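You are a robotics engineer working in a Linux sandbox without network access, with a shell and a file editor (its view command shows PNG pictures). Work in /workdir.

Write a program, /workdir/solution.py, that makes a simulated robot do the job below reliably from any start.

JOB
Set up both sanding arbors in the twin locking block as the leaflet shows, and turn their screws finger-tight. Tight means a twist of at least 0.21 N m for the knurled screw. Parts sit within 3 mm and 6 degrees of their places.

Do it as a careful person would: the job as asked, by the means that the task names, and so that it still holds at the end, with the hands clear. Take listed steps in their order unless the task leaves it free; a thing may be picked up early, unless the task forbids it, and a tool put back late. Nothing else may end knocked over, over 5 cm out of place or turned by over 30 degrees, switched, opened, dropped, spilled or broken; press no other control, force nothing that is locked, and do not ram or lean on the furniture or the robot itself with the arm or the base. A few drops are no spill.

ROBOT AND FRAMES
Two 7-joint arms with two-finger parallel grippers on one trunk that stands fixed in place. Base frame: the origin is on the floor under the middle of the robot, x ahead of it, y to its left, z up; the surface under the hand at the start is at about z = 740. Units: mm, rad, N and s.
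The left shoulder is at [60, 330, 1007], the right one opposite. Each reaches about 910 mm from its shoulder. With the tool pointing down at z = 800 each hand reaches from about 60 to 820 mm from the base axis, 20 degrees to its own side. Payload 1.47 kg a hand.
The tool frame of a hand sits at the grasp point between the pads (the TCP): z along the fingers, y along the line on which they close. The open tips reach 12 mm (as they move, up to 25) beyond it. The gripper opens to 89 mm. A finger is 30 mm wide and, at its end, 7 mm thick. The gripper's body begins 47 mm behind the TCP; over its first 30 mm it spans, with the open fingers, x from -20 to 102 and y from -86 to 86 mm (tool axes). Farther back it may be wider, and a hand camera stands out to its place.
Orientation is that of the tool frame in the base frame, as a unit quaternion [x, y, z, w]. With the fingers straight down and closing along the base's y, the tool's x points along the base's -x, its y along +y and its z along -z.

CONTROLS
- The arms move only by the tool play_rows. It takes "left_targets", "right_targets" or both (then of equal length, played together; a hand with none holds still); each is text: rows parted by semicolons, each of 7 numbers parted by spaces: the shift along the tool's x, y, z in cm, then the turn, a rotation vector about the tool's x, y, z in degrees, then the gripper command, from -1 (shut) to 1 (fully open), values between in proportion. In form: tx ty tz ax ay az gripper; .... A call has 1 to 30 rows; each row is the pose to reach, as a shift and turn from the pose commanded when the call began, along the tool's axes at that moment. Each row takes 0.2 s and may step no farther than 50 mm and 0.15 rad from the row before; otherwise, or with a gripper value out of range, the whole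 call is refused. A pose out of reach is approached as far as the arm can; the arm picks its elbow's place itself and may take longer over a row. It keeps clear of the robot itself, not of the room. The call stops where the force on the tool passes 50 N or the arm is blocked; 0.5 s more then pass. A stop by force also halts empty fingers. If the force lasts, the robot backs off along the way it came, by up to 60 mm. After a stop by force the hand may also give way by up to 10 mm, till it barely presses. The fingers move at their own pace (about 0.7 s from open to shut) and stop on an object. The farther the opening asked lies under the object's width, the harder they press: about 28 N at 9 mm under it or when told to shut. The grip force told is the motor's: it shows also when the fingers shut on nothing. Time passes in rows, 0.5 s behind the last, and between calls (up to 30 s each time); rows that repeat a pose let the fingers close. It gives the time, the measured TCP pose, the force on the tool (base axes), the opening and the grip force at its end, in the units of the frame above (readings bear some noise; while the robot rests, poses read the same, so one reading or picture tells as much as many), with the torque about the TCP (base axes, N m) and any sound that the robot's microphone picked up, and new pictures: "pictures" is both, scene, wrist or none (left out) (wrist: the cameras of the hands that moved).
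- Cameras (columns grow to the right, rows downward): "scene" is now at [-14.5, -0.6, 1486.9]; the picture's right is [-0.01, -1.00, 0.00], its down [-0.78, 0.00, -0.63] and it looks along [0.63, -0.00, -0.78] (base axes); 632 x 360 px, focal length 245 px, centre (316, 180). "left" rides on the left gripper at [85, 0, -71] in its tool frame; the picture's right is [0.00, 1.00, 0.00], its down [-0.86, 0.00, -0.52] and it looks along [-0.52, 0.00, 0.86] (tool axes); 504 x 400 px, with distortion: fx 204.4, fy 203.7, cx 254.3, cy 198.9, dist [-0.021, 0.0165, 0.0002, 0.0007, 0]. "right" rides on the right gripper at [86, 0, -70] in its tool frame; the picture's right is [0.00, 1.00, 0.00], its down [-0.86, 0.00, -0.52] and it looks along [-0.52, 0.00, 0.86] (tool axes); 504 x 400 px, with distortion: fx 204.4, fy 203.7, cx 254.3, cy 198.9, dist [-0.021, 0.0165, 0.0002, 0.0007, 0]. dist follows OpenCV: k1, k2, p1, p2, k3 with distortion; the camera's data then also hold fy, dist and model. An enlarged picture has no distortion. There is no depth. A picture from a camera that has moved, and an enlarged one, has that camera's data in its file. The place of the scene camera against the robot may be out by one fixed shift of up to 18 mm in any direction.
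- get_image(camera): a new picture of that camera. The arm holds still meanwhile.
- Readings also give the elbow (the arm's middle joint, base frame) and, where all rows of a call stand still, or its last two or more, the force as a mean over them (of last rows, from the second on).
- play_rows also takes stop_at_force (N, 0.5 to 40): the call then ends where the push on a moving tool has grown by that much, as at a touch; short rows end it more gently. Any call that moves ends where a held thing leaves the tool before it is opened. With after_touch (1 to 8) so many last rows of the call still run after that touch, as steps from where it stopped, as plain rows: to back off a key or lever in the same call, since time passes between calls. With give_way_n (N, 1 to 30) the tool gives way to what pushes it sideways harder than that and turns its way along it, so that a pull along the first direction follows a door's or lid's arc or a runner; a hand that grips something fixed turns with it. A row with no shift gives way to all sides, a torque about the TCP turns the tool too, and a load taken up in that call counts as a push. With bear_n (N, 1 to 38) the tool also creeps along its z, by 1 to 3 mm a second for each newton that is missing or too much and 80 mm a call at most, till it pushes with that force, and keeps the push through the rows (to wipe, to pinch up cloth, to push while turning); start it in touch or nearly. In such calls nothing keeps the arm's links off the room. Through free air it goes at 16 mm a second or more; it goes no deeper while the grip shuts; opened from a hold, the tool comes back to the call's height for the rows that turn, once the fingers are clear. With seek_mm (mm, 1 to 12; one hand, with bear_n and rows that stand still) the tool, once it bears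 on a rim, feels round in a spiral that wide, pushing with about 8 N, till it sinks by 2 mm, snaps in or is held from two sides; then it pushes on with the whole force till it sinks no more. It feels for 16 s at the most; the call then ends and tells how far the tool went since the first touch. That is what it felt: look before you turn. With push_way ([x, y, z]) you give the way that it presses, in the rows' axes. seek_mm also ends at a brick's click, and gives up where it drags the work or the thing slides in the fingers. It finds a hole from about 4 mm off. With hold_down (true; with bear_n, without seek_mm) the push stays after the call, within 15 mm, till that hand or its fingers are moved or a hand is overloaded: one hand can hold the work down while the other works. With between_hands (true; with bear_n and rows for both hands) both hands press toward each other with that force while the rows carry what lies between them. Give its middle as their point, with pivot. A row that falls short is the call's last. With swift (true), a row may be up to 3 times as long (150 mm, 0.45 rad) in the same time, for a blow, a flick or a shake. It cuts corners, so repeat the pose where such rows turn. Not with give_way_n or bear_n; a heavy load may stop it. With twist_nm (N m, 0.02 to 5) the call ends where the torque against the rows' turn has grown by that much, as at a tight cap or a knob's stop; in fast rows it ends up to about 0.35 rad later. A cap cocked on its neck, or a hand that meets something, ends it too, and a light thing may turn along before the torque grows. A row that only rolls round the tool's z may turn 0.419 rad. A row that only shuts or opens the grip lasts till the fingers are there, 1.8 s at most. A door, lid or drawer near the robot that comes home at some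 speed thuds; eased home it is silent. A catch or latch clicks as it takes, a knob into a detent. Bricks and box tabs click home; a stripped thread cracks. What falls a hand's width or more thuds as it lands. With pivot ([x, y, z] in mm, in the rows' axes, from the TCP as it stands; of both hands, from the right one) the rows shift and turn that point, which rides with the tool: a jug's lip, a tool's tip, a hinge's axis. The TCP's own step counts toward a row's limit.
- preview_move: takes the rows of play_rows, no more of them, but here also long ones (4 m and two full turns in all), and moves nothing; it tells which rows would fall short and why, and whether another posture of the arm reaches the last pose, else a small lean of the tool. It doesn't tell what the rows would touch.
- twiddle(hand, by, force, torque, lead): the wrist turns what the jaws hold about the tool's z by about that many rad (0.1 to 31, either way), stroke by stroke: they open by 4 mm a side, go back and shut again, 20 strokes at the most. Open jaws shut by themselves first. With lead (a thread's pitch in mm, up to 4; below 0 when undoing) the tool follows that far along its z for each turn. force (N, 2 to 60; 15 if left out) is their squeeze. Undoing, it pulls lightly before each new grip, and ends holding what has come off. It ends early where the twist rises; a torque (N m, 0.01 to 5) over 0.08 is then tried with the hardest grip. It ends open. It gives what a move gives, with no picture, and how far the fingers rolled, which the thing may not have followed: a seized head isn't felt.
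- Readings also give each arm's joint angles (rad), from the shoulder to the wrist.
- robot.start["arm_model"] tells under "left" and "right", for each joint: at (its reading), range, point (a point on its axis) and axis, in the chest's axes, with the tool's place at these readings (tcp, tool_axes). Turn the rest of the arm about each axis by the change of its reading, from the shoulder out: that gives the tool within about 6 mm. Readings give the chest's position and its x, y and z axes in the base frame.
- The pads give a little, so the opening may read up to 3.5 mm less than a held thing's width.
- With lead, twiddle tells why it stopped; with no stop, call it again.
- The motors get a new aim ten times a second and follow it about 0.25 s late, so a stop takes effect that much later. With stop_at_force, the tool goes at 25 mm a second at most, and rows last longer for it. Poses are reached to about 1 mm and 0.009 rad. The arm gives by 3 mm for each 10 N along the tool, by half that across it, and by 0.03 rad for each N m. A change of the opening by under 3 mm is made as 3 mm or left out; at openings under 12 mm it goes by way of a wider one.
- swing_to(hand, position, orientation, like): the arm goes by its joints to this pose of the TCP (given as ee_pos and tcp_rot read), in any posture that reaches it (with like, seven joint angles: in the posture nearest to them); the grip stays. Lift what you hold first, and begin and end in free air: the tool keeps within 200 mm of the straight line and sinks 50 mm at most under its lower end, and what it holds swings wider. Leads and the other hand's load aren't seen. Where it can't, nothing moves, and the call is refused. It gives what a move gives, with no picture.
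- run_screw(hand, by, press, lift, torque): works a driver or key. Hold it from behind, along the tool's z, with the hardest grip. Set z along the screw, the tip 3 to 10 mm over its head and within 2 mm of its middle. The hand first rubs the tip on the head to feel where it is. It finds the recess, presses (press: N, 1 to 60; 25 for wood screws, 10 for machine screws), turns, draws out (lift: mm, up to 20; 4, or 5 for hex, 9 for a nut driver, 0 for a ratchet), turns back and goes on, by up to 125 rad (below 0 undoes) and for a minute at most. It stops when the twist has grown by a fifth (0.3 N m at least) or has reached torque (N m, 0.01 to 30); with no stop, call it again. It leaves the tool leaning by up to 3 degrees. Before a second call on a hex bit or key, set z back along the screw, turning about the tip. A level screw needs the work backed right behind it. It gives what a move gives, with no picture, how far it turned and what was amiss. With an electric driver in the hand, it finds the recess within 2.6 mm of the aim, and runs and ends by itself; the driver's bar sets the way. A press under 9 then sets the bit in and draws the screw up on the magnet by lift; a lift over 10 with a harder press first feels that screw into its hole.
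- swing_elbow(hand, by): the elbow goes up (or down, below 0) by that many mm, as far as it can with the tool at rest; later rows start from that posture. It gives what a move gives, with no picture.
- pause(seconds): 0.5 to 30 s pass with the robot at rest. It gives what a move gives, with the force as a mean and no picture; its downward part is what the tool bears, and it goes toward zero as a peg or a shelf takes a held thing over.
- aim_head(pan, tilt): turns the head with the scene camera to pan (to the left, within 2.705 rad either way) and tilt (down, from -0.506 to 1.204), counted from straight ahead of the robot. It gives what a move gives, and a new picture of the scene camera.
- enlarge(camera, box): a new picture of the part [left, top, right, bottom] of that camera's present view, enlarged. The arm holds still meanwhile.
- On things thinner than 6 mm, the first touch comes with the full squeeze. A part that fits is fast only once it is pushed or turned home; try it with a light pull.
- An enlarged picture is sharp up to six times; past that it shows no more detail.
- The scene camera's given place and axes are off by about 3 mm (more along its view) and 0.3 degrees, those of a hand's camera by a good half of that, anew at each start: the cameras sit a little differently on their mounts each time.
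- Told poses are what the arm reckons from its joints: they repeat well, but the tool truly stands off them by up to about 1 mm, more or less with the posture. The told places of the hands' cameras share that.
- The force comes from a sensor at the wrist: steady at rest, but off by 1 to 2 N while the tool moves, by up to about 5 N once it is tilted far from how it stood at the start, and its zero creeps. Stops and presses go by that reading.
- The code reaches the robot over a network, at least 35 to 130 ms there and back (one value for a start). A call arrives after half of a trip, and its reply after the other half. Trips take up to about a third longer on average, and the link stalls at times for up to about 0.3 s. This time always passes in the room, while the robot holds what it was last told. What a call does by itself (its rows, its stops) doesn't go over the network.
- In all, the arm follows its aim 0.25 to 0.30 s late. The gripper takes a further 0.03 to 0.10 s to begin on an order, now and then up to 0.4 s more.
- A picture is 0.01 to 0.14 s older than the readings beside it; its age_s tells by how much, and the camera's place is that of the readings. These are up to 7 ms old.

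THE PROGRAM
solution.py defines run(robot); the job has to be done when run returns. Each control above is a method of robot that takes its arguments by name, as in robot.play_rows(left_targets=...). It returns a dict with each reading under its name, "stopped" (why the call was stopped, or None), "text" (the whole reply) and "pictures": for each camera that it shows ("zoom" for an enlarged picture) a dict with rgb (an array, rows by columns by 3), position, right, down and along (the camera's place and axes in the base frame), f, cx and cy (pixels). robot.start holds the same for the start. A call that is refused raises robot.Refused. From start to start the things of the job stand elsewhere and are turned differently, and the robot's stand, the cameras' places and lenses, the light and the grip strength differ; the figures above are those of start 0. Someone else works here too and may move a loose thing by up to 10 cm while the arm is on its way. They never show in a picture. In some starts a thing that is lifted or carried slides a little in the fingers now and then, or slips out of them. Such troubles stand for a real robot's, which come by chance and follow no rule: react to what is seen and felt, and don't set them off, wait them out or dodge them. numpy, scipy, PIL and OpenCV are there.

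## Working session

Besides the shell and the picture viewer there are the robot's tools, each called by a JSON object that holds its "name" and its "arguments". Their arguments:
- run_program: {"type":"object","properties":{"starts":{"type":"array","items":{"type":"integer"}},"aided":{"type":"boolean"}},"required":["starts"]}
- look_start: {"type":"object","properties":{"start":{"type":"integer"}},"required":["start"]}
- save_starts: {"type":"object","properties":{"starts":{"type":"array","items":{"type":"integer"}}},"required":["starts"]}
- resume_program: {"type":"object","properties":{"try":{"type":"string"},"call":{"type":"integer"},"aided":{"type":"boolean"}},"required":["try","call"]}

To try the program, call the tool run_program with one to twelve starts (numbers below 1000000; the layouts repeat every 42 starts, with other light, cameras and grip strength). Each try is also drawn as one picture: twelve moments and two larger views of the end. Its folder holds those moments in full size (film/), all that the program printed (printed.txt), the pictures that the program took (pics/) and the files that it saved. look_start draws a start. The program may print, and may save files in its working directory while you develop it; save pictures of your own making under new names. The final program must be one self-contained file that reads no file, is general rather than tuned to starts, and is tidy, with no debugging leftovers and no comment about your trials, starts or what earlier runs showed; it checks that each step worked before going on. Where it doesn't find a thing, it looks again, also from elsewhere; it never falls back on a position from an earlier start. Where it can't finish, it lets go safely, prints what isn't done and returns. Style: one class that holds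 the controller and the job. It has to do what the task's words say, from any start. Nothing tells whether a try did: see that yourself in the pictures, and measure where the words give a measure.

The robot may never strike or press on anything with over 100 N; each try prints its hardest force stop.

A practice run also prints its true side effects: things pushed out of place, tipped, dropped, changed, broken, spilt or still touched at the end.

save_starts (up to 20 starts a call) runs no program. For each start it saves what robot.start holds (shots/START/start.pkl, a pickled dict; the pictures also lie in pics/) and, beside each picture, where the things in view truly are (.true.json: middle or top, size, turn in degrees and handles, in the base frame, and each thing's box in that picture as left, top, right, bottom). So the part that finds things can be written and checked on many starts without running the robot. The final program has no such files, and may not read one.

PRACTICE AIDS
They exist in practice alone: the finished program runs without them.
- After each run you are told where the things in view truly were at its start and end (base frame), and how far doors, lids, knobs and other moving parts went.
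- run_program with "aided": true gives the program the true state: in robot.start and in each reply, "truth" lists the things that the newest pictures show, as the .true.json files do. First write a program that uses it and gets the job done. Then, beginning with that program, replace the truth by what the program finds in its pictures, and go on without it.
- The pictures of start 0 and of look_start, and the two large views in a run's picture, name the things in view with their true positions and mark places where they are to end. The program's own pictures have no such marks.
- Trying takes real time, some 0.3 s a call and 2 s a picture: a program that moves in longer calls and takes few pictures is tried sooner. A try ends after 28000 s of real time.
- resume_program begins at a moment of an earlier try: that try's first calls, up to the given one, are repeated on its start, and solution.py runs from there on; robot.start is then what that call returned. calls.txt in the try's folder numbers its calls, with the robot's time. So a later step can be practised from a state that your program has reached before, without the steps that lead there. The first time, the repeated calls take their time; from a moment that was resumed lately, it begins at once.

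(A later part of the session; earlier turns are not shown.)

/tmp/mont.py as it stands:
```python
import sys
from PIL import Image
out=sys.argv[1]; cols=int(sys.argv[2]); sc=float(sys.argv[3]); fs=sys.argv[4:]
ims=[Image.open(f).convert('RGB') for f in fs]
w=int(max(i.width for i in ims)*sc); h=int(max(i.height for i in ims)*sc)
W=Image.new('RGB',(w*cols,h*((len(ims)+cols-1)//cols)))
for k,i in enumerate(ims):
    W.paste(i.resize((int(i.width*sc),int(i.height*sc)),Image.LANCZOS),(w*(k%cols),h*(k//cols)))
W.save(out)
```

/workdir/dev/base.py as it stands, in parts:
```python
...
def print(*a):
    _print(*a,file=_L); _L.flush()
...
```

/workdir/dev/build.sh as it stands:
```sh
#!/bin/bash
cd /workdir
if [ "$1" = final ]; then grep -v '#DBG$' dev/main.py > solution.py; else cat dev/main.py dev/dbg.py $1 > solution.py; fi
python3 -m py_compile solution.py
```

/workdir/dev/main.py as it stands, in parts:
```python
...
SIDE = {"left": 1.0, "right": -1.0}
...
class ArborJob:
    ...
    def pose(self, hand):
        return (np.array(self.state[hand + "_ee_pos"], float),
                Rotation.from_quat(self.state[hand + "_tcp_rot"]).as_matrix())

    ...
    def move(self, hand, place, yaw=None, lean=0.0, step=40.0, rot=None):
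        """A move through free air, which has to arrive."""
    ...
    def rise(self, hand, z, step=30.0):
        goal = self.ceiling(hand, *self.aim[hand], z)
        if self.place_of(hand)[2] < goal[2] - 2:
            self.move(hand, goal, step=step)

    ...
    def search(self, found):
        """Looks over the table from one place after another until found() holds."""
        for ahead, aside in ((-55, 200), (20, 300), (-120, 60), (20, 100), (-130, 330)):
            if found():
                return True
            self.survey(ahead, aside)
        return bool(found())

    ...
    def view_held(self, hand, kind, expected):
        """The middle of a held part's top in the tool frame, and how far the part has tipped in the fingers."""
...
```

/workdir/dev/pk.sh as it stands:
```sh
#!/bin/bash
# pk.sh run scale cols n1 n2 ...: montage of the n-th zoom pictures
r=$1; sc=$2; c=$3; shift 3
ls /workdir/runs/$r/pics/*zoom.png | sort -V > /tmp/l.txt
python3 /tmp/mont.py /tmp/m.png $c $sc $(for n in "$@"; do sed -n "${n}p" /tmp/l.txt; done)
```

View /tmp/m.png

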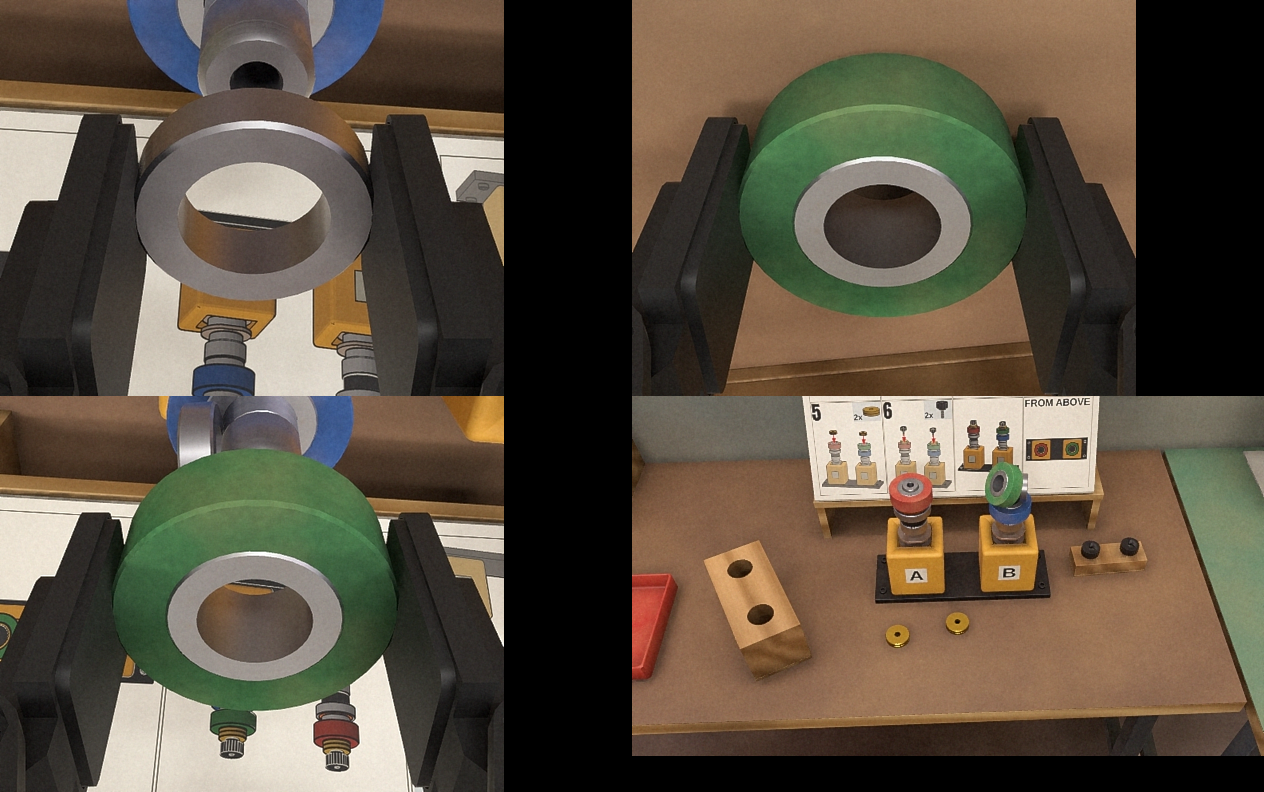

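```bash
cd /workdir; cat > /tmp/lefts.py <<'E'
import glob,re,collections
cnt=collections.Counter(); rows=[]
for f in sorted(glob.glob('runs/0[23]*/log.txt')):
    run=f.split('/')[1]
    if int(run[:3])<23: continue
    step=None; seq=[]; k=0
    def flush():
        if seq and step:
            first=float(seq[0].split()[-1]); cnt[step,first>2.0]+=1
            if first>2.0 or any(s.startswith('P') for s in seq): rows.append((step,run[:3]+'_'+run[9:],' '.join(seq)))
    done=collections.Counter()
    for l in open(f):
        m=re.search(r'=== STEP (.*)',l)
        if m: flush(); step=m.group(1); seq=[]
        m=re.search(r'\] left (after seek |after twist )?(-?[\d.]+)$',l)
        if m: seq.append({None:'','after seek ':'s ','after twist ':'t '}[m.group(1)]+m.group(2))
        m=re.search(r'\] touch [a-z ]+ (-?[\d.]+)',l)
        if m and seq: seq.append('T '+m.group(1))
        m=re.search(r'\] pressed (\d+) (-?[\d.]+)',l)
        if m and seq: seq.append('P%s %s'%m.groups())
        if 'held thing left' in l and 'newkey' not in l and seq: seq.append('LEFT 0')
    flush()
print(sorted(cnt.items()))
for r in sorted(rows):
    if 'bearing' not in r[0] and not ('drum' in r[0] and r[2].count('s ')==1 and r[2].count('t ')==0 and 'P' not in r[2]): print(*r)
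b=[r for r in rows if 'bearing' in r[0]]
print(len(b),'bearing'); 
for r in b:
    if r[2].count('t ')>2 or 'P' in r[2] or 's ' in r[2]: print(*r)
d=[r for r in rows if 'drum' in r[0] and r[2].count('s ')==1 and r[2].count('t ')==0 and 'P' not in r[2]]
print([(r[0][2:5],r[2].split()[0]) for r in d])
E
python3 /tmp/lefts.py
```

```text
[(('A bearing', False), 40), (('A bearing', True), 28), (('A black ring', False), 64), (('A black ring', True), 4), (('A red drum', False), 43), (('A red drum', True), 25), (('A silver ring', False), 65), (('A silver ring', True), 3), (('A washer', False), 67), (('B blue drum', False), 48), (('B blue drum', True), 20), (('B green drum', False), 38), (('B green drum', True), 30), (('B silver ring', False), 134), (('B silver ring', True), 2), (('B washer', False), 67), (('B washer', True), 1)]
A black ring 023_42 56.63 s 0.53 T 0.89
A black ring 031_68 56.8 s 0.2 T 0.39
A black ring 031_71 56.6 s -1.3 T 0.69
A black ring 032_87 56.9 s -0.5 T 0.89
A red drum 023_18 20.0 s 12.0 t 12.0 t 6.4 t 5.1 t 1.9 T 0.59
A red drum 023_3 15.0 t 6.8 t 6.1 t 6.5 t 1.5 T 0.09
A red drum 024_46 19.5 s 9.7 t 8.3 t 6.1 t 0.7 T 0.99
A red drum 029_28 10.9 t 10.8 t 0.4 T 0.79
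A red drum 030_25 19.0 s 14.7 t 13.5 t 12.1 t 11.8 t 9.6 T 0.61
A red drum 031_65 20.5 s 4.6 t 0.5 T 0.59
A red drum 031_69 21.9 s 9.6 t -0.1 T 0.79
A red drum 032_87 14.2 t 14.8 t 14.3 t 13.2 t -0.3 T 0.79
A red drum 032_96 17.5 s 5.6 t 0.2 T 0.69
A silver ring 023_13 0.7 T 2.19 P12 1.99 P24 1.89 P36 1.89 P36 1.79 LEFT 0
A silver ring 028_55 29.5 s 0.4 T 1.09
A silver ring 030_25 32.0 s 16.0 t 0.9 T -0.69
A silver ring 031_66 2.5 t 2.4 t 2.3 t 1.9 T -0.91
A silver ring 031_68 0.5 T 1.89 P12 1.79
B blue drum 023_42 47.2 s 38.0 t 0.2 T 0.69
B blue drum 024_48 39.9 t 36.0 t 35.2 t 0.3 T 0.79
B blue drum 024_50 47.0 s 35.6 t 0.0 T 0.29
B blue drum 024_52 48.5 s 34.1 t 0.1 T 0.99
B blue drum 024_53 45.4 s 37.3 t -0.5 T 0.79
B blue drum 028_57 47.6 s 38.1 t 0.6 T 0.89
B blue drum 028_97 38.8 t -0.0 T 0.69
B blue drum 029_22 47.6 s 38.4 t 0.4 T 0.49
B blue drum 032_88 43.2 t 41.9 t 41.1 t 41.5 t 41.2 T 0.69
B blue drum 032_96 43.2 t 42.0 t 42.0 t 41.8 t 40.8 T 0.49
B green drum 023_4 15.1 s 6.2 t 2.1 t 0.2 T 0.69
B green drum 023_9 18.2 s 2.9 t 2.7 t 0.3 T 0.09
B green drum 024_43 9.3 t 6.3 t 5.4 t 0.4 T 0.59
B green drum 028_56 11.3 t 8.7 t 5.5 t 0.0 T 0.59
B green drum 029_22 18.3 s 6.0 t 3.4 t 1.1 T 0.49
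B green drum 029_27 8.4 t -0.0 T 0.39
B green drum 029_28 15.3 s 7.2 t 0.1 T 0.79
B green drum 030_25 10.9 t 10.5 t 7.3 t 0.3 T 0.49
B green drum 031_109 15.41 s 3.31 t 2.41 t 0.71 T 0.69
B green drum 031_66 18.0 s 12.1 t 10.4 t 10.0 t 6.2 t 2.4 T 0.49
B green drum 031_70 18.0 s 8.6 t 0.1 T 0.29
B green drum 032_85 12.0 t 2.0 t -0.2 T 0.69
B green drum 032_88 15.1 s 7.8 t 1.2 T 0.59
B green drum 032_90 25.5 s 22.4 s 13.5 t 12.7 t 11.4 t 9.8 t 8.0 T 24.99 P12 22.69 P24 19.79 P36 15.99 P36 14.59 P36 10.79 LEFT 0
B green drum 032_94 10.3 t 10.1 t 7.3 t 0.9 T 0.99
B green drum 032_95 0.5 T 1.89 P12 1.69
B silver ring 029_22 56.1 s 0.9 T 0.69
B silver ring 032_90 23.7 s 23.6 s 23.4 t 23.4 t 23.5 t 23.4 t 23.1 T 26.39 P12 25.79 P24 10.79 P36 -2.11
B washer 028_56 2.27 s 3.27 s 3.27 LEFT 0
29 bearing
A bearing 023_13 23.1 t 1.0 T 2.09 P12 1.99 P24 1.59 LEFT 0
A bearing 031_68 0.7 T 1.89 P12 1.79
A bearing 032_87 41.8 s -0.6 T 0.59
[('red', '18.7'), ('blu', '46.9'), ('blu', '47.5'), ('gre', '17.9'), ('gre', '18.2'), ('blu', '47.0'), ('red', '21.2'), ('gre', '18.0'), ('red', '19.5'), ('blu', '47.0'), ('gre', '18.4'), ('gre', '17.9'), ('red', '20.3'), ('gre', '18.4'), ('red', '19.2'), ('gre', '18.8'), ('gre', '17.5'), ('red', '20.6'), ('red', '20.1'), ('gre', '18.1'), ('gre', '17.8'), ('red', '20.2'), ('red', '20.1'), ('gre', '18.3'), ('blu', '46.3'), ('red', '18.8'), ('gre', '18.0'), ('red', '20.1'), ('red', '19.5'), ('red', '19.4'), ('blu', '47.1'), ('gre', '21.2'), ('blu', '47.1'), ('blu', '46.5'), ('red', '19.4'), ('gre', '20.9'), ('red', '19.3'), ('blu', '46.5'), ('blu', '48.0'), ('red', '20.2'), ('gre', '17.5')]
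```

```bash
cd /workdir; cat dev/probe.py; grep -n " 52[0-9]\.\| 544\.\| 56[0-3]\." runs/032_start90/calls.txt | cut -c1-170 | head -20; head -3 runs/032_start90/calls.txt | cut -c1-200; grep calib runs/032_start90/log.txt | cut -c1-120
```

```text
class Probe(ArborJob):
    def __init__(self, robot, opening):
        self.robot = robot; self.state = robot.start
        self.aim = {h: self.pose(h) for h in SIDE}
        self.opening = dict(opening); self.held = {h: None for h in SIDE}
        self.roll_zero = {'left': -2.4, 'right': -2.4}
        self.shoulder = {h: np.array([60, 330 * SIDE[h], 1007.]) for h in SIDE}
317:317 521.1 s play_rows
318:318 522.0 s play_rows
319:319 522.8 s play_rows
320:320 522.9 s enlarge
321:321 524.7 s play_rows
322:322 526.6 s play_rows
323:323 544.0 s play_rows
324:324 560.8 s play_rows
325:325 562.2 s play_rows
326:326 563.8 s play_rows
1 2.5 s play_rows
2 4.0 s swing_to
3 6.6 s play_rows
[65] calib left [ 0.78 -2.37 -0.58] [ 0.07 -0.02  0.03] [480.03 248.94 920.96] [ 0.4  0.1  0.7 -1.1  0.  -0.5  0.4 -0.2 
[180] calib right [ 1.85 -0.3   0.3 ] [ 0.02 -0.05  0.  ] [597.4  -82.19 929.02] [ 0.  -1.1  0.3  0.   0.8 -0.  -0.1  0.
```

```bash
cd /workdir; cat > dev/probe.py <<'E'

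class Probe(ArborJob):
    def __init__(self, robot, opening, errors=None, sockets=None):
        self.robot = robot
        st = dict(robot.start); pics = {h: robot.get_image(camera=h)['pictures'][h] for h in SIDE}
        self.state = robot.pause(seconds=0.5)
        self.aim = {h: self.pose(h) for h in SIDE}
        self.opening = dict(opening); self.held = {h: None for h in SIDE}
        self.roll_zero = {'left': -2.4, 'right': -2.4}
        self.shoulder = {h: np.array([60, 330 * SIDE[h], 1007.]) for h in SIDE}
        self.mount = {}
        for hand in SIDE:
            picture = pics[hand]; place, rot = self.pose(hand)
            axes = np.array([picture["right"], picture["down"], picture["along"]], float)
            self.mount[hand] = dict(place=rot.T @ (np.array(picture["position"]) - place), axes=axes @ rot,
                    f=picture["f"], cx=picture["cx"], cy=picture["cy"], size=picture["rgb"].shape[1::-1])
        self.camera_error = {h: np.r_[e[:3], np.radians(e[3:])] for h, e in (errors or {}).items()}
        self.table_colour = {h: np.array([150., 115, 90]) for h in SIDE}
        self.sockets = sockets or {'A': np.array([598., 49, 828]), 'B': np.array([598., -82.5, 828])}
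        self.spindles = {hand: {} for hand in SIDE}
        self.stacks = {"A": [], "B": []}
        self.overviews = []; self.things = []; self.stands = {}; self.to_do = []; self.failed_grasps = []
        self.placed_by = None
E
cat > /tmp/p.py <<'E'

def run(robot):
    j = Probe(robot, dict(left=60., right=0.), dict(left=[0.78,-2.37,-0.58,.07,-.02,.03], right=[1.85,-.3,.3,.02,-.05,0]))
    top = np.array([597.65, -82.3, 929.])
    j.picture('right', top, 60)
    j.held['right'] = dict(width=36)
    try: print(j.view_held('right', 'silver ring', np.array([1.52, -0.51, 15.67])))
    except Exception as e: print(e)
    j.move('left', np.array([420., 150, 1050]), 0, 0)
    j.move('left', np.array([470., 20, 960]), -35, -55)
    j.picture('left', top, 70)
    j.move('left', np.array([420., 150, 1050]), 0, 0)
    j.rise('right', 981, step=10)
    try: print(j.view_held('right', 'silver ring', np.array([1.52, -0.51, 15.67])))
    except Exception as e: print(e)
E
cat dev/probe.py /tmp/p.py > /tmp/pp.py; dev/build.sh /tmp/pp.py
```

```text
(no output)
```

{"name": "resume_program", "arguments": {"try": "032_start90", "call": 322}}

```text
start 90: the program ran to its end; ended at 543 s after 13 calls; force stops 0; side effects: ar ring is still touched; picture: runs/033_start90/film.png
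truly, at the start (base frame, mm): long arbor middle [480.0, 250.0, 835.0], turned -63.0 degrees; black distance ring middle [489.0, -64.0, 747.0], turned 87.0 degrees; guide bearing middle [426.0, 148.0, 746.0], turned 85.0 degrees; silver distance ring middle [494.0, -136.0, 744.0], turned 75.0 degrees; red sanding drum middle [508.0, -342.0, 750.0], turned 89.0 degrees; cup washer middle [490.0, 78.0, 745.0], turned 117.0 degrees; long arbor middle [560.0, 290.0, 835.0], turned -38.0 degrees; silver distance ring middle [418.0, 36.0, 744.0], turned 107.0 degrees; blue sanding drum middle [432.0, -209.0, 750.0], turned 71.0 degrees; silver distance ring middle [428.0, -79.0, 744.0], turned 76.0 degrees; green polishing drum middle [527.0, -235.0, 749.0], turned 96.0 degrees; cup washer middle [509.0, -7.0, 745.0], turned 92.0 degrees; knurled screw middle [614.0, -211.0, 764.0], turned 94.0 degrees; knurled screw middle [618.0, -271.0, 764.0], turned 94.0 degrees; screw stand middle [616.0, -241.0, 753.0], turned -86.0 degrees; arbor stand middle [520.0, 270.0, 780.0], turned -63.0 degrees
truly, at the end (base frame, mm): long arbor middle [598.0, -83.0, 843.0], turned -87.0 degrees; black distance ring middle [598.0, 49.0, 877.0], turned 81.0 degrees; guide bearing middle [598.0, 49.0, 891.0], turned 86.0 degrees; silver distance ring middle [598.0, -82.0, 960.0], turned 77.0 degrees; red sanding drum middle [598.0, 49.0, 916.0], turned 123.0 degrees; cup washer middle [490.0, 78.0, 745.0], turned 117.0 degrees; long arbor middle [598.0, 49.0, 843.0], turned -89.0 degrees; blue sanding drum middle [598.0, -84.0, 889.0], turned 78.0 degrees; green polishing drum middle [527.0, -235.0, 749.0], turned 96.0 degrees; cup washer middle [509.0, -7.0, 745.0], turned 92.0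 degrees; knurled screw middle [614.0, -211.0, 764.0], turned 94.0 degrees; knurled screw middle [618.0, -271.0, 764.0], turned 94.0 degrees; arbor leaflet middle [784.0, -10.0, 953.0], turned -90.0 degrees; screw stand middle [616.0, -241.0, 753.0], turned -86.0 degrees; arbor stand middle [520.0, 270.0, 780.0], turned -63.0 degrees
truly, parts that move: left sprung finger turns from 0 (shut) to 16 (open) degrees: -0 at the start, -0 to -0 on the way, -0 at the end; brown mailer left inner wall turns from 90 (shut) to 0 (open) degrees: 0 at the start, 0 to 0 on the way, 0 at the end; brown mailer left wall top turns from 90 (shut) to 0 (open) degrees: 0 at the start, 0 to 0 on the way, 0 at the end
(array([ 5.9 , -0.58, 13.5 ]), 3.6637403498914676)
(array([-2.45, -0.41, 16.36]), 3.2432346426617285)
```

```bash
cd /workdir; dev/pk.sh 033_start90 1.0 2 1 2 3 4; grep -v newkey runs/033_start90/log.txt | cut -c1-200
```

```text
[527]   . pic 1 right
[529]   . r [599.1, -82.0, 948.7] yaw 4 F [0.8, -1.9, -0.2] Tz 0.01 w 35.1 27.7 j [0.2, 0.4, 0.2, 1.5, -0.1, 1.2, -2.7]   
[529]   . pic 2 right
[529] locate [597.76 -82.59 933.19] -> (array([593.39, -82.98, 935.36]), array([0.06, 0.  , 1.  ]), 0.2877074892555053) [0.41, 0.4, 0.4]
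[529] held silver ring expected [ 1.52 -0.51 15.67] seen [ 5.9  -0.58 13.5 ] tilt 3.66 0.29
[532]   . l [420.8, 149.8, 1050.0] yaw 0 F [-0.2, 0.7, 0.1] Tz 0.0 w 59.5 0.0 j [0.2, -0.3, 0.2, 2.1, 0.1, 1.3, -2.7]   
[536]   . l [470.3, 20.2, 960.9] yaw -35 F [0.2, 0.6, 0.1] Tz -0.08 w 59.5 0.1 j [-0.4, -0.1, 1.0, 2.7, -0.1, -0.5, -2.9]   
[536]   . pic 3 left
[539]   . l [420.0, 150.1, 1049.5] yaw -0 F [-0.1, 0.9, 0.0] Tz 0.0 w 59.5 0.1 j [0.6, -0.3, -0.1, 2.1, -0.0, 1.3, -2.7]   
[542]   . r [597.9, -81.3, 980.8] yaw 4 F [-0.4, -0.7, -1.1] Tz 0.01 w 35.1 27.8 j [0.2, 0.4, 0.2, 1.4, -0.1, 1.3, -2.7]   
[542]   . r [597.9, -81.4, 980.3] yaw 4 F [-0.7, -0.8, -1.1] Tz 0.01 w 35.1 27.7 j [0.2, 0.4, 0.2, 1.4, -0.1, 1.3, -2.7]   
[542]   . pic 4 right
[542] locate [596.86 -82.26 964.72] -> (array([600.81, -81.87, 964.02]), array([0.06, 0.  , 1.  ]), 0.3068272011587396) [0.37, 0.35, 0.34]
[542] held silver ring expected [ 1.52 -0.51 15.67] seen [-2.45 -0.41 16.36] tilt 3.24 0.31
```

View /tmp/m.png

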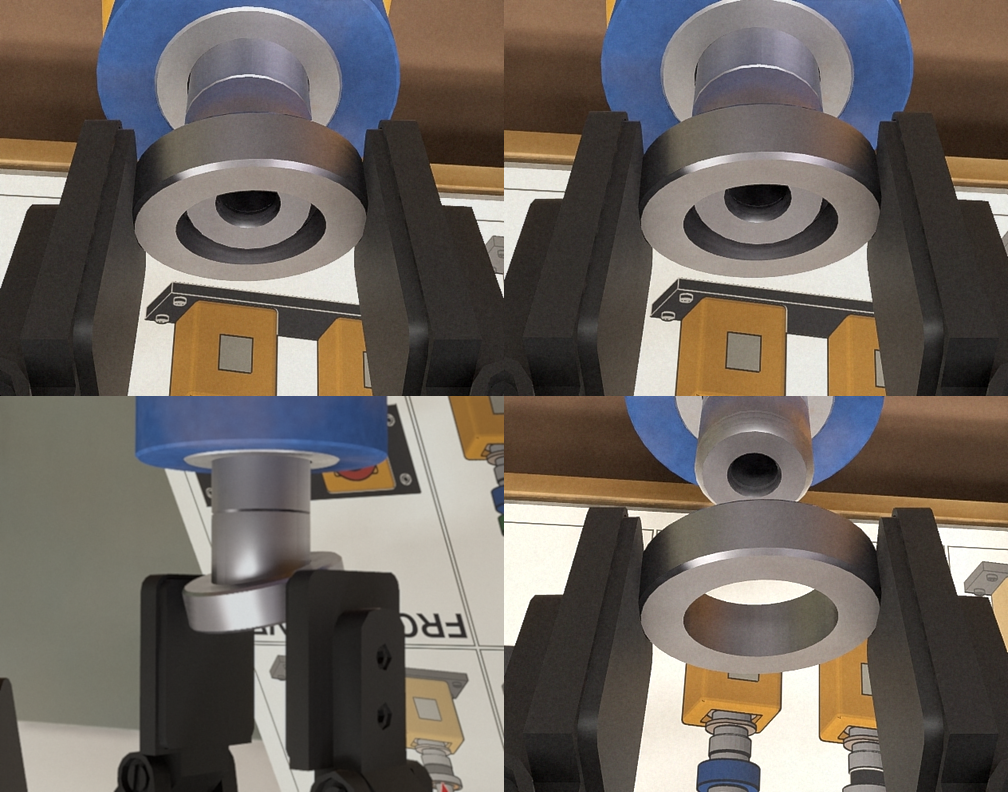

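```bash
cd /workdir; grep -H "arbor in hand" runs/0[23]*/log.txt | awk '{gsub(/[][]/," "); if ($NF<22) print}' | cut -c1-120; grep -H "moved in hand" runs/02[3-9]*/log.txt runs/03*/log.txt | sed 's/[][]/ /g' | awk '{ if ($(NF-1)>1.5 || $(NF-1)<-1.5 || $NF>3 || $NF<-3 || $(NF-3)>1.5 || $(NF-3)<-1.5) print}' | cut -c6-110; dev/pk.sh 032_start113 1.0 2 16 17
```

```text
runs/021_start12/log.txt: 81  arbor in hand  -0.09  0.73 26.4    -0. -0.  1. 
runs/021_start12/log.txt: 112  arbor in hand   0.02  0.08 26.75   -0.01  0.    1.   
runs/021_start14/log.txt: 85  arbor in hand   0.37 -0.29 26.63   0. 0. 1. 
runs/021_start14/log.txt: 117  arbor in hand  -0.96 -0.54 27.47   -0.01 -0.    1.   
runs/021_start15/log.txt: 78  arbor in hand  -0.04  1.17 27.41   0. 0. 1. 
runs/021_start15/log.txt: 107  arbor in hand  -1.93  0.   26.99   -0.02 -0.    1.   
runs/021_start17/log.txt: 81  arbor in hand   0.82  1.16 27.48   -0. -0.  1. 
runs/021_start17/log.txt: 113  arbor in hand  -0.33 -0.89 26.76   -0. -0.  1. 
runs/022_start11/log.txt: 79  arbor in hand  -0.9  -0.3  26.75   0.   0.01 1.   
runs/022_start11/log.txt: 113  arbor in hand  -1.32  0.03 26.02   -0. -0.  1. 
runs/022_start13/log.txt: 83  arbor in hand  -0.25  0.55 25.81   -0.   -0.01  1.   
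runs/022_start13/log.txt: 118  arbor in hand  -0.47  0.04 26.6    -0.01  0.    1.   
runs/022_start14/log.txt: 83  arbor in hand   0.51  0.89 26.62   -0. -0.  1. 
runs/022_start14/log.txt: 115  arbor in hand  -1.11 -0.49 27.2    -0.01 -0.    1.   
runs/022_start16/log.txt: 83  arbor in hand   0.09 -0.49 27.35   0. 0. 1. 
runs/022_start16/log.txt: 115  arbor in hand  -1.78 -0.49 26.43   -0.01 -0.01  1.   
runs/022_start18/log.txt: 68  arbor in hand  -0.72  0.87 27.19   -0.  0.  1. 
runs/022_start18/log.txt: 102  arbor in hand  -0.37 -1.16 26.47   0. 0. 1. 
runs/022_start19/log.txt: 83  arbor in hand   0.66  0.54 26.85   -0.   -0.01  1.   
runs/022_start19/log.txt: 114  arbor in hand  -1.54 -1.53 26.74   -0.02 -0.01  1.   
runs/022_start2/log.txt: 79  arbor in hand  -0.22  0.38 26.6    0. 0. 1. 
runs/022_start2/log.txt: 110  arbor in hand   0.4   0.03 26.12   -0.01  0.    1.   
runs/022_start7/log.txt: 83  arbor in hand   0.68  1.21 26.69   -0. -0.  1. 
runs/022_start7/log.txt: 124  arbor in hand  -0.94 -0.38 26.21   -0.01  0.    1.   
runs/023_start12/log.txt: 90  arbor in hand  -0.23  0.73 26.81   -0. -0.  1. 
runs/023_start12/log.txt: 124  arbor in hand  -1.2   0.14 27.11   -0.01  0.    1.   
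runs/023_start13/log.txt: 92  arbor in hand  -0.05  0.43 27.12   0.   0.01 1.   
runs/023_start13/log.txt: 138  arbor in hand  -0.49  0.18 26.8    -0.  0.  1. 
runs/023_start15/log.txt: 86  arbor in hand  -0.05  0.92 27.1    0.   0.01 1.   
runs/023_start15/log.txt: 117  arbor in hand  -1.83  0.17 27.13   -0.01 -0.    1.   
runs/023_start17/log.txt: 88  arbor in hand   1.02  0.74 26.84   0.   0.01 1.   
runs/023_start17/log.txt: 120  arbor in hand  -1.63 -0.82 26.26   -0.01 -0.    1.   
runs/023_start18/log.txt: 72  arbor in hand  -0.72  0.45 26.92   -0.    0.01  1.   
runs/023_start18/log.txt: 109  arbor in hand  -0.36  0.17 27.31   0.   0.01 1.   
runs/023_start19/log.txt: 90  arbor in hand   0.52  0.34 26.55   -0. -0.  1. 
runs/023_start19/log.txt: 123  arbor in hand  -1.59 -1.45 27.29   -0.01 -0.    1.   
runs/023_start3/log.txt: 89  arbor in hand  -0.12 -0.34 26.44   0.   0.01 1.   
runs/023_start3/log.txt: 121  arbor in hand  -0.67 -0.01 27.21   -0. -0.  1. 
runs/023_start4/log.txt: 91  arbor in hand  -0.19  0.37 26.14   -0. -0.  1. 
runs/023_start4/log.txt: 128  arbor in hand  -2.08  0.86 26.36   -0.01  0.    1.   
runs/023_start42/log.txt: 92  arbor in hand  -1.07  0.21 26.91   0. 0. 1. 
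runs/023_start42/log.txt: 128  arbor in hand  -0.52  1.25 26.14    0. -0.  1. 
runs/023_start9/log.txt: 86  arbor in hand  -0.13 -0.07 26.44   0.   0.01 1.   
runs/023_start9/log.txt: 118  arbor in hand  -0.98 -0.8  26.55   -0. -0.  1. 
runs/024_start43/log.txt: 88  arbor in hand  -0.06 -0.64 26.55   0. 0. 1. 
runs/024_start43/log.txt: 121  arbor in hand  -1.19  0.08 26.97   -0.01  0.    1.   
runs/024_start44/log.txt: 89  arbor in hand   0.42  1.85 26.83   0.   0.01 1.   
runs/024_start44/log.txt: 132  arbor in hand  -0.13  0.05 26.8    -0.01  0.    1.   
runs/024_start45/log.txt: 92  arbor in hand   0.92  1.02 26.08   0. 0. 1. 
runs/024_start45/log.txt: 147  arbor in hand  -0.39 -0.61 25.57   -0. -0.  1. 
runs/024_start46/log.txt: 86  arbor in hand  -0.14 -0.65 27.43   0. 0. 1. 
runs/024_start46/log.txt: 133  arbor in hand  -1.72  0.37 26.32   -0.01  0.    1.   
runs/024_start47/log.txt: 85  arbor in hand   0.46  1.14 26.51   0. 0. 1. 
runs/024_start47/log.txt: 117  arbor in hand  -1.31  0.38 26.21   -0.02  0.    1.   
runs/024_start48/log.txt: 90  arbor in hand  -0.06 -0.41 26.24   0.   0.01 1.   
runs/024_start48/log.txt: 126  arbor in hand  -0.81  0.18 25.89   -0.  0.  1. 
runs/024_start49/log.txt: 90  arbor in hand   0.08  1.13 27.84   0. 0. 1. 
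runs/024_start49/log.txt: 126  arbor in hand  -0.89  0.3  27.09   -0.01  0.    1.   
runs/024_start50/log.txt: 90  arbor in hand  -0.08 -0.32 27.46   0. 0. 1. 
runs/024_start50/log.txt: 122  arbor in hand  -1.4  -1.05 27.02   -0.01 -0.    1.   
runs/024_start51/log.txt: 176  arbor in hand   0.15  0.57 27.25   0.   0.01 1.   
runs/024_start52/log.txt: 90  arbor in hand  -0.58 -0.16 27.15   -0. -0.  1. 
runs/024_start52/log.txt: 123  arbor in hand  -0.89  0.56 26.6     0. -0.  1. 
runs/024_start53/log.txt: 88  arbor in hand   0.82  0.5  27.35   0.   0.01 1.   
runs/024_start53/log.txt: 122  arbor in hand  -0.07 -1.09 27.94   0. 0. 1. 
runs/024_start60/log.txt: 75  arbor in hand  -0.19  1.83 27.     -0.01  0.01  1.   
runs/024_start60/log.txt: 115  arbor in hand   0.67  0.31 27.37   0. 0. 1. 
runs/027_start51/log.txt: 85  arbor in hand    0.1    2.32 -11.02 
runs/027_start51/log.txt: 125  arbor in hand   0.52  0.4  19.62 
runs/027_start51/log.txt: 133  arbor in hand   0.6   0.14 19.66 
runs/027_start51/log.txt: 161  arbor in hand   0.13 -0.25  7.7  
runs/027_start60/log.txt: 68  arbor in hand   -0.43   0.93 -11.15 
runs/027_start60/log.txt: 112  arbor in hand  -0.98  1.05 18.93 
runs/027_start60/log.txt: 120  arbor in hand  -0.27  1.66 18.57 
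runs/027_start60/log.txt: 153  arbor in hand  0.5  0.95 6.69 
runs/028_start54/log.txt: 125  arbor in hand   -1.12  -0.76 -10.43 
runs/029_start27/log.txt: 126  arbor in hand   0.14  0.71 16.76 
runs/031_start66/log.txt: 113  arbor in hand   0.47 -1.   21.63 
runs/031_start71/log.txt: 107  arbor in hand   -1.47   0.08 -22.38 
runs/031_start71/log.txt: 240  arbor in hand   2.82  0.39 21.52 
runs/032_start85/log.txt: 134  arbor in hand  -0.52  0.29 -4.12 
runs/032_start94/log.txt: 128  arbor in hand  -0.26  1.69 14.63 
runs/032_start94/log.txt: 154  arbor in hand  -1.49 -0.35 21.87 
runs/032_start94/log.txt: 159  arbor in hand  -0.95  0.38 21.64 
028_start56/log.txt: 665  moved in hand   0.55  0.72 -1.59  -0.15
028_start86/log.txt: 993  moved in hand  -0.05  0.02  4.07  -0.11
028_start93/log.txt: 822  moved in hand  0.54 0.01 2.08  1.16
029_start27/log.txt: 676  moved in hand  -0.36  0.    3.76  -0.27
030_start144/log.txt: 754  moved in hand  -0.56 -0.03  4.58  -1.02
032_start87/log.txt: 593  moved in hand  0.24 0.1  2.16  0.18
032_start91/log.txt: 444  moved in hand  -0.1   0.01  1.87  -0.13
```

View /tmp/m.png

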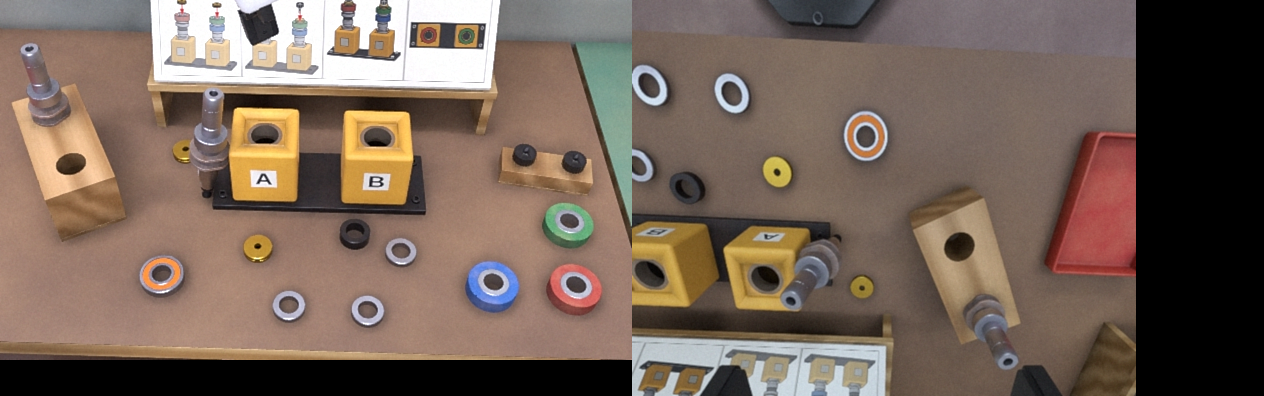

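```bash
cd /workdir && ls && wc -l dev/main.py && cat dev/build.sh
```

```text
__pycache__
dev
pics
runs
shots
solution.py
start0
1500 dev/main.py
#!/bin/bash
cd /workdir
if [ "$1" = final ]; then grep -v '#DBG$' dev/main.py > solution.py; else cat dev/main.py dev/dbg.py $1 > solution.py; fi
python3 -m py_compile solution.py
```

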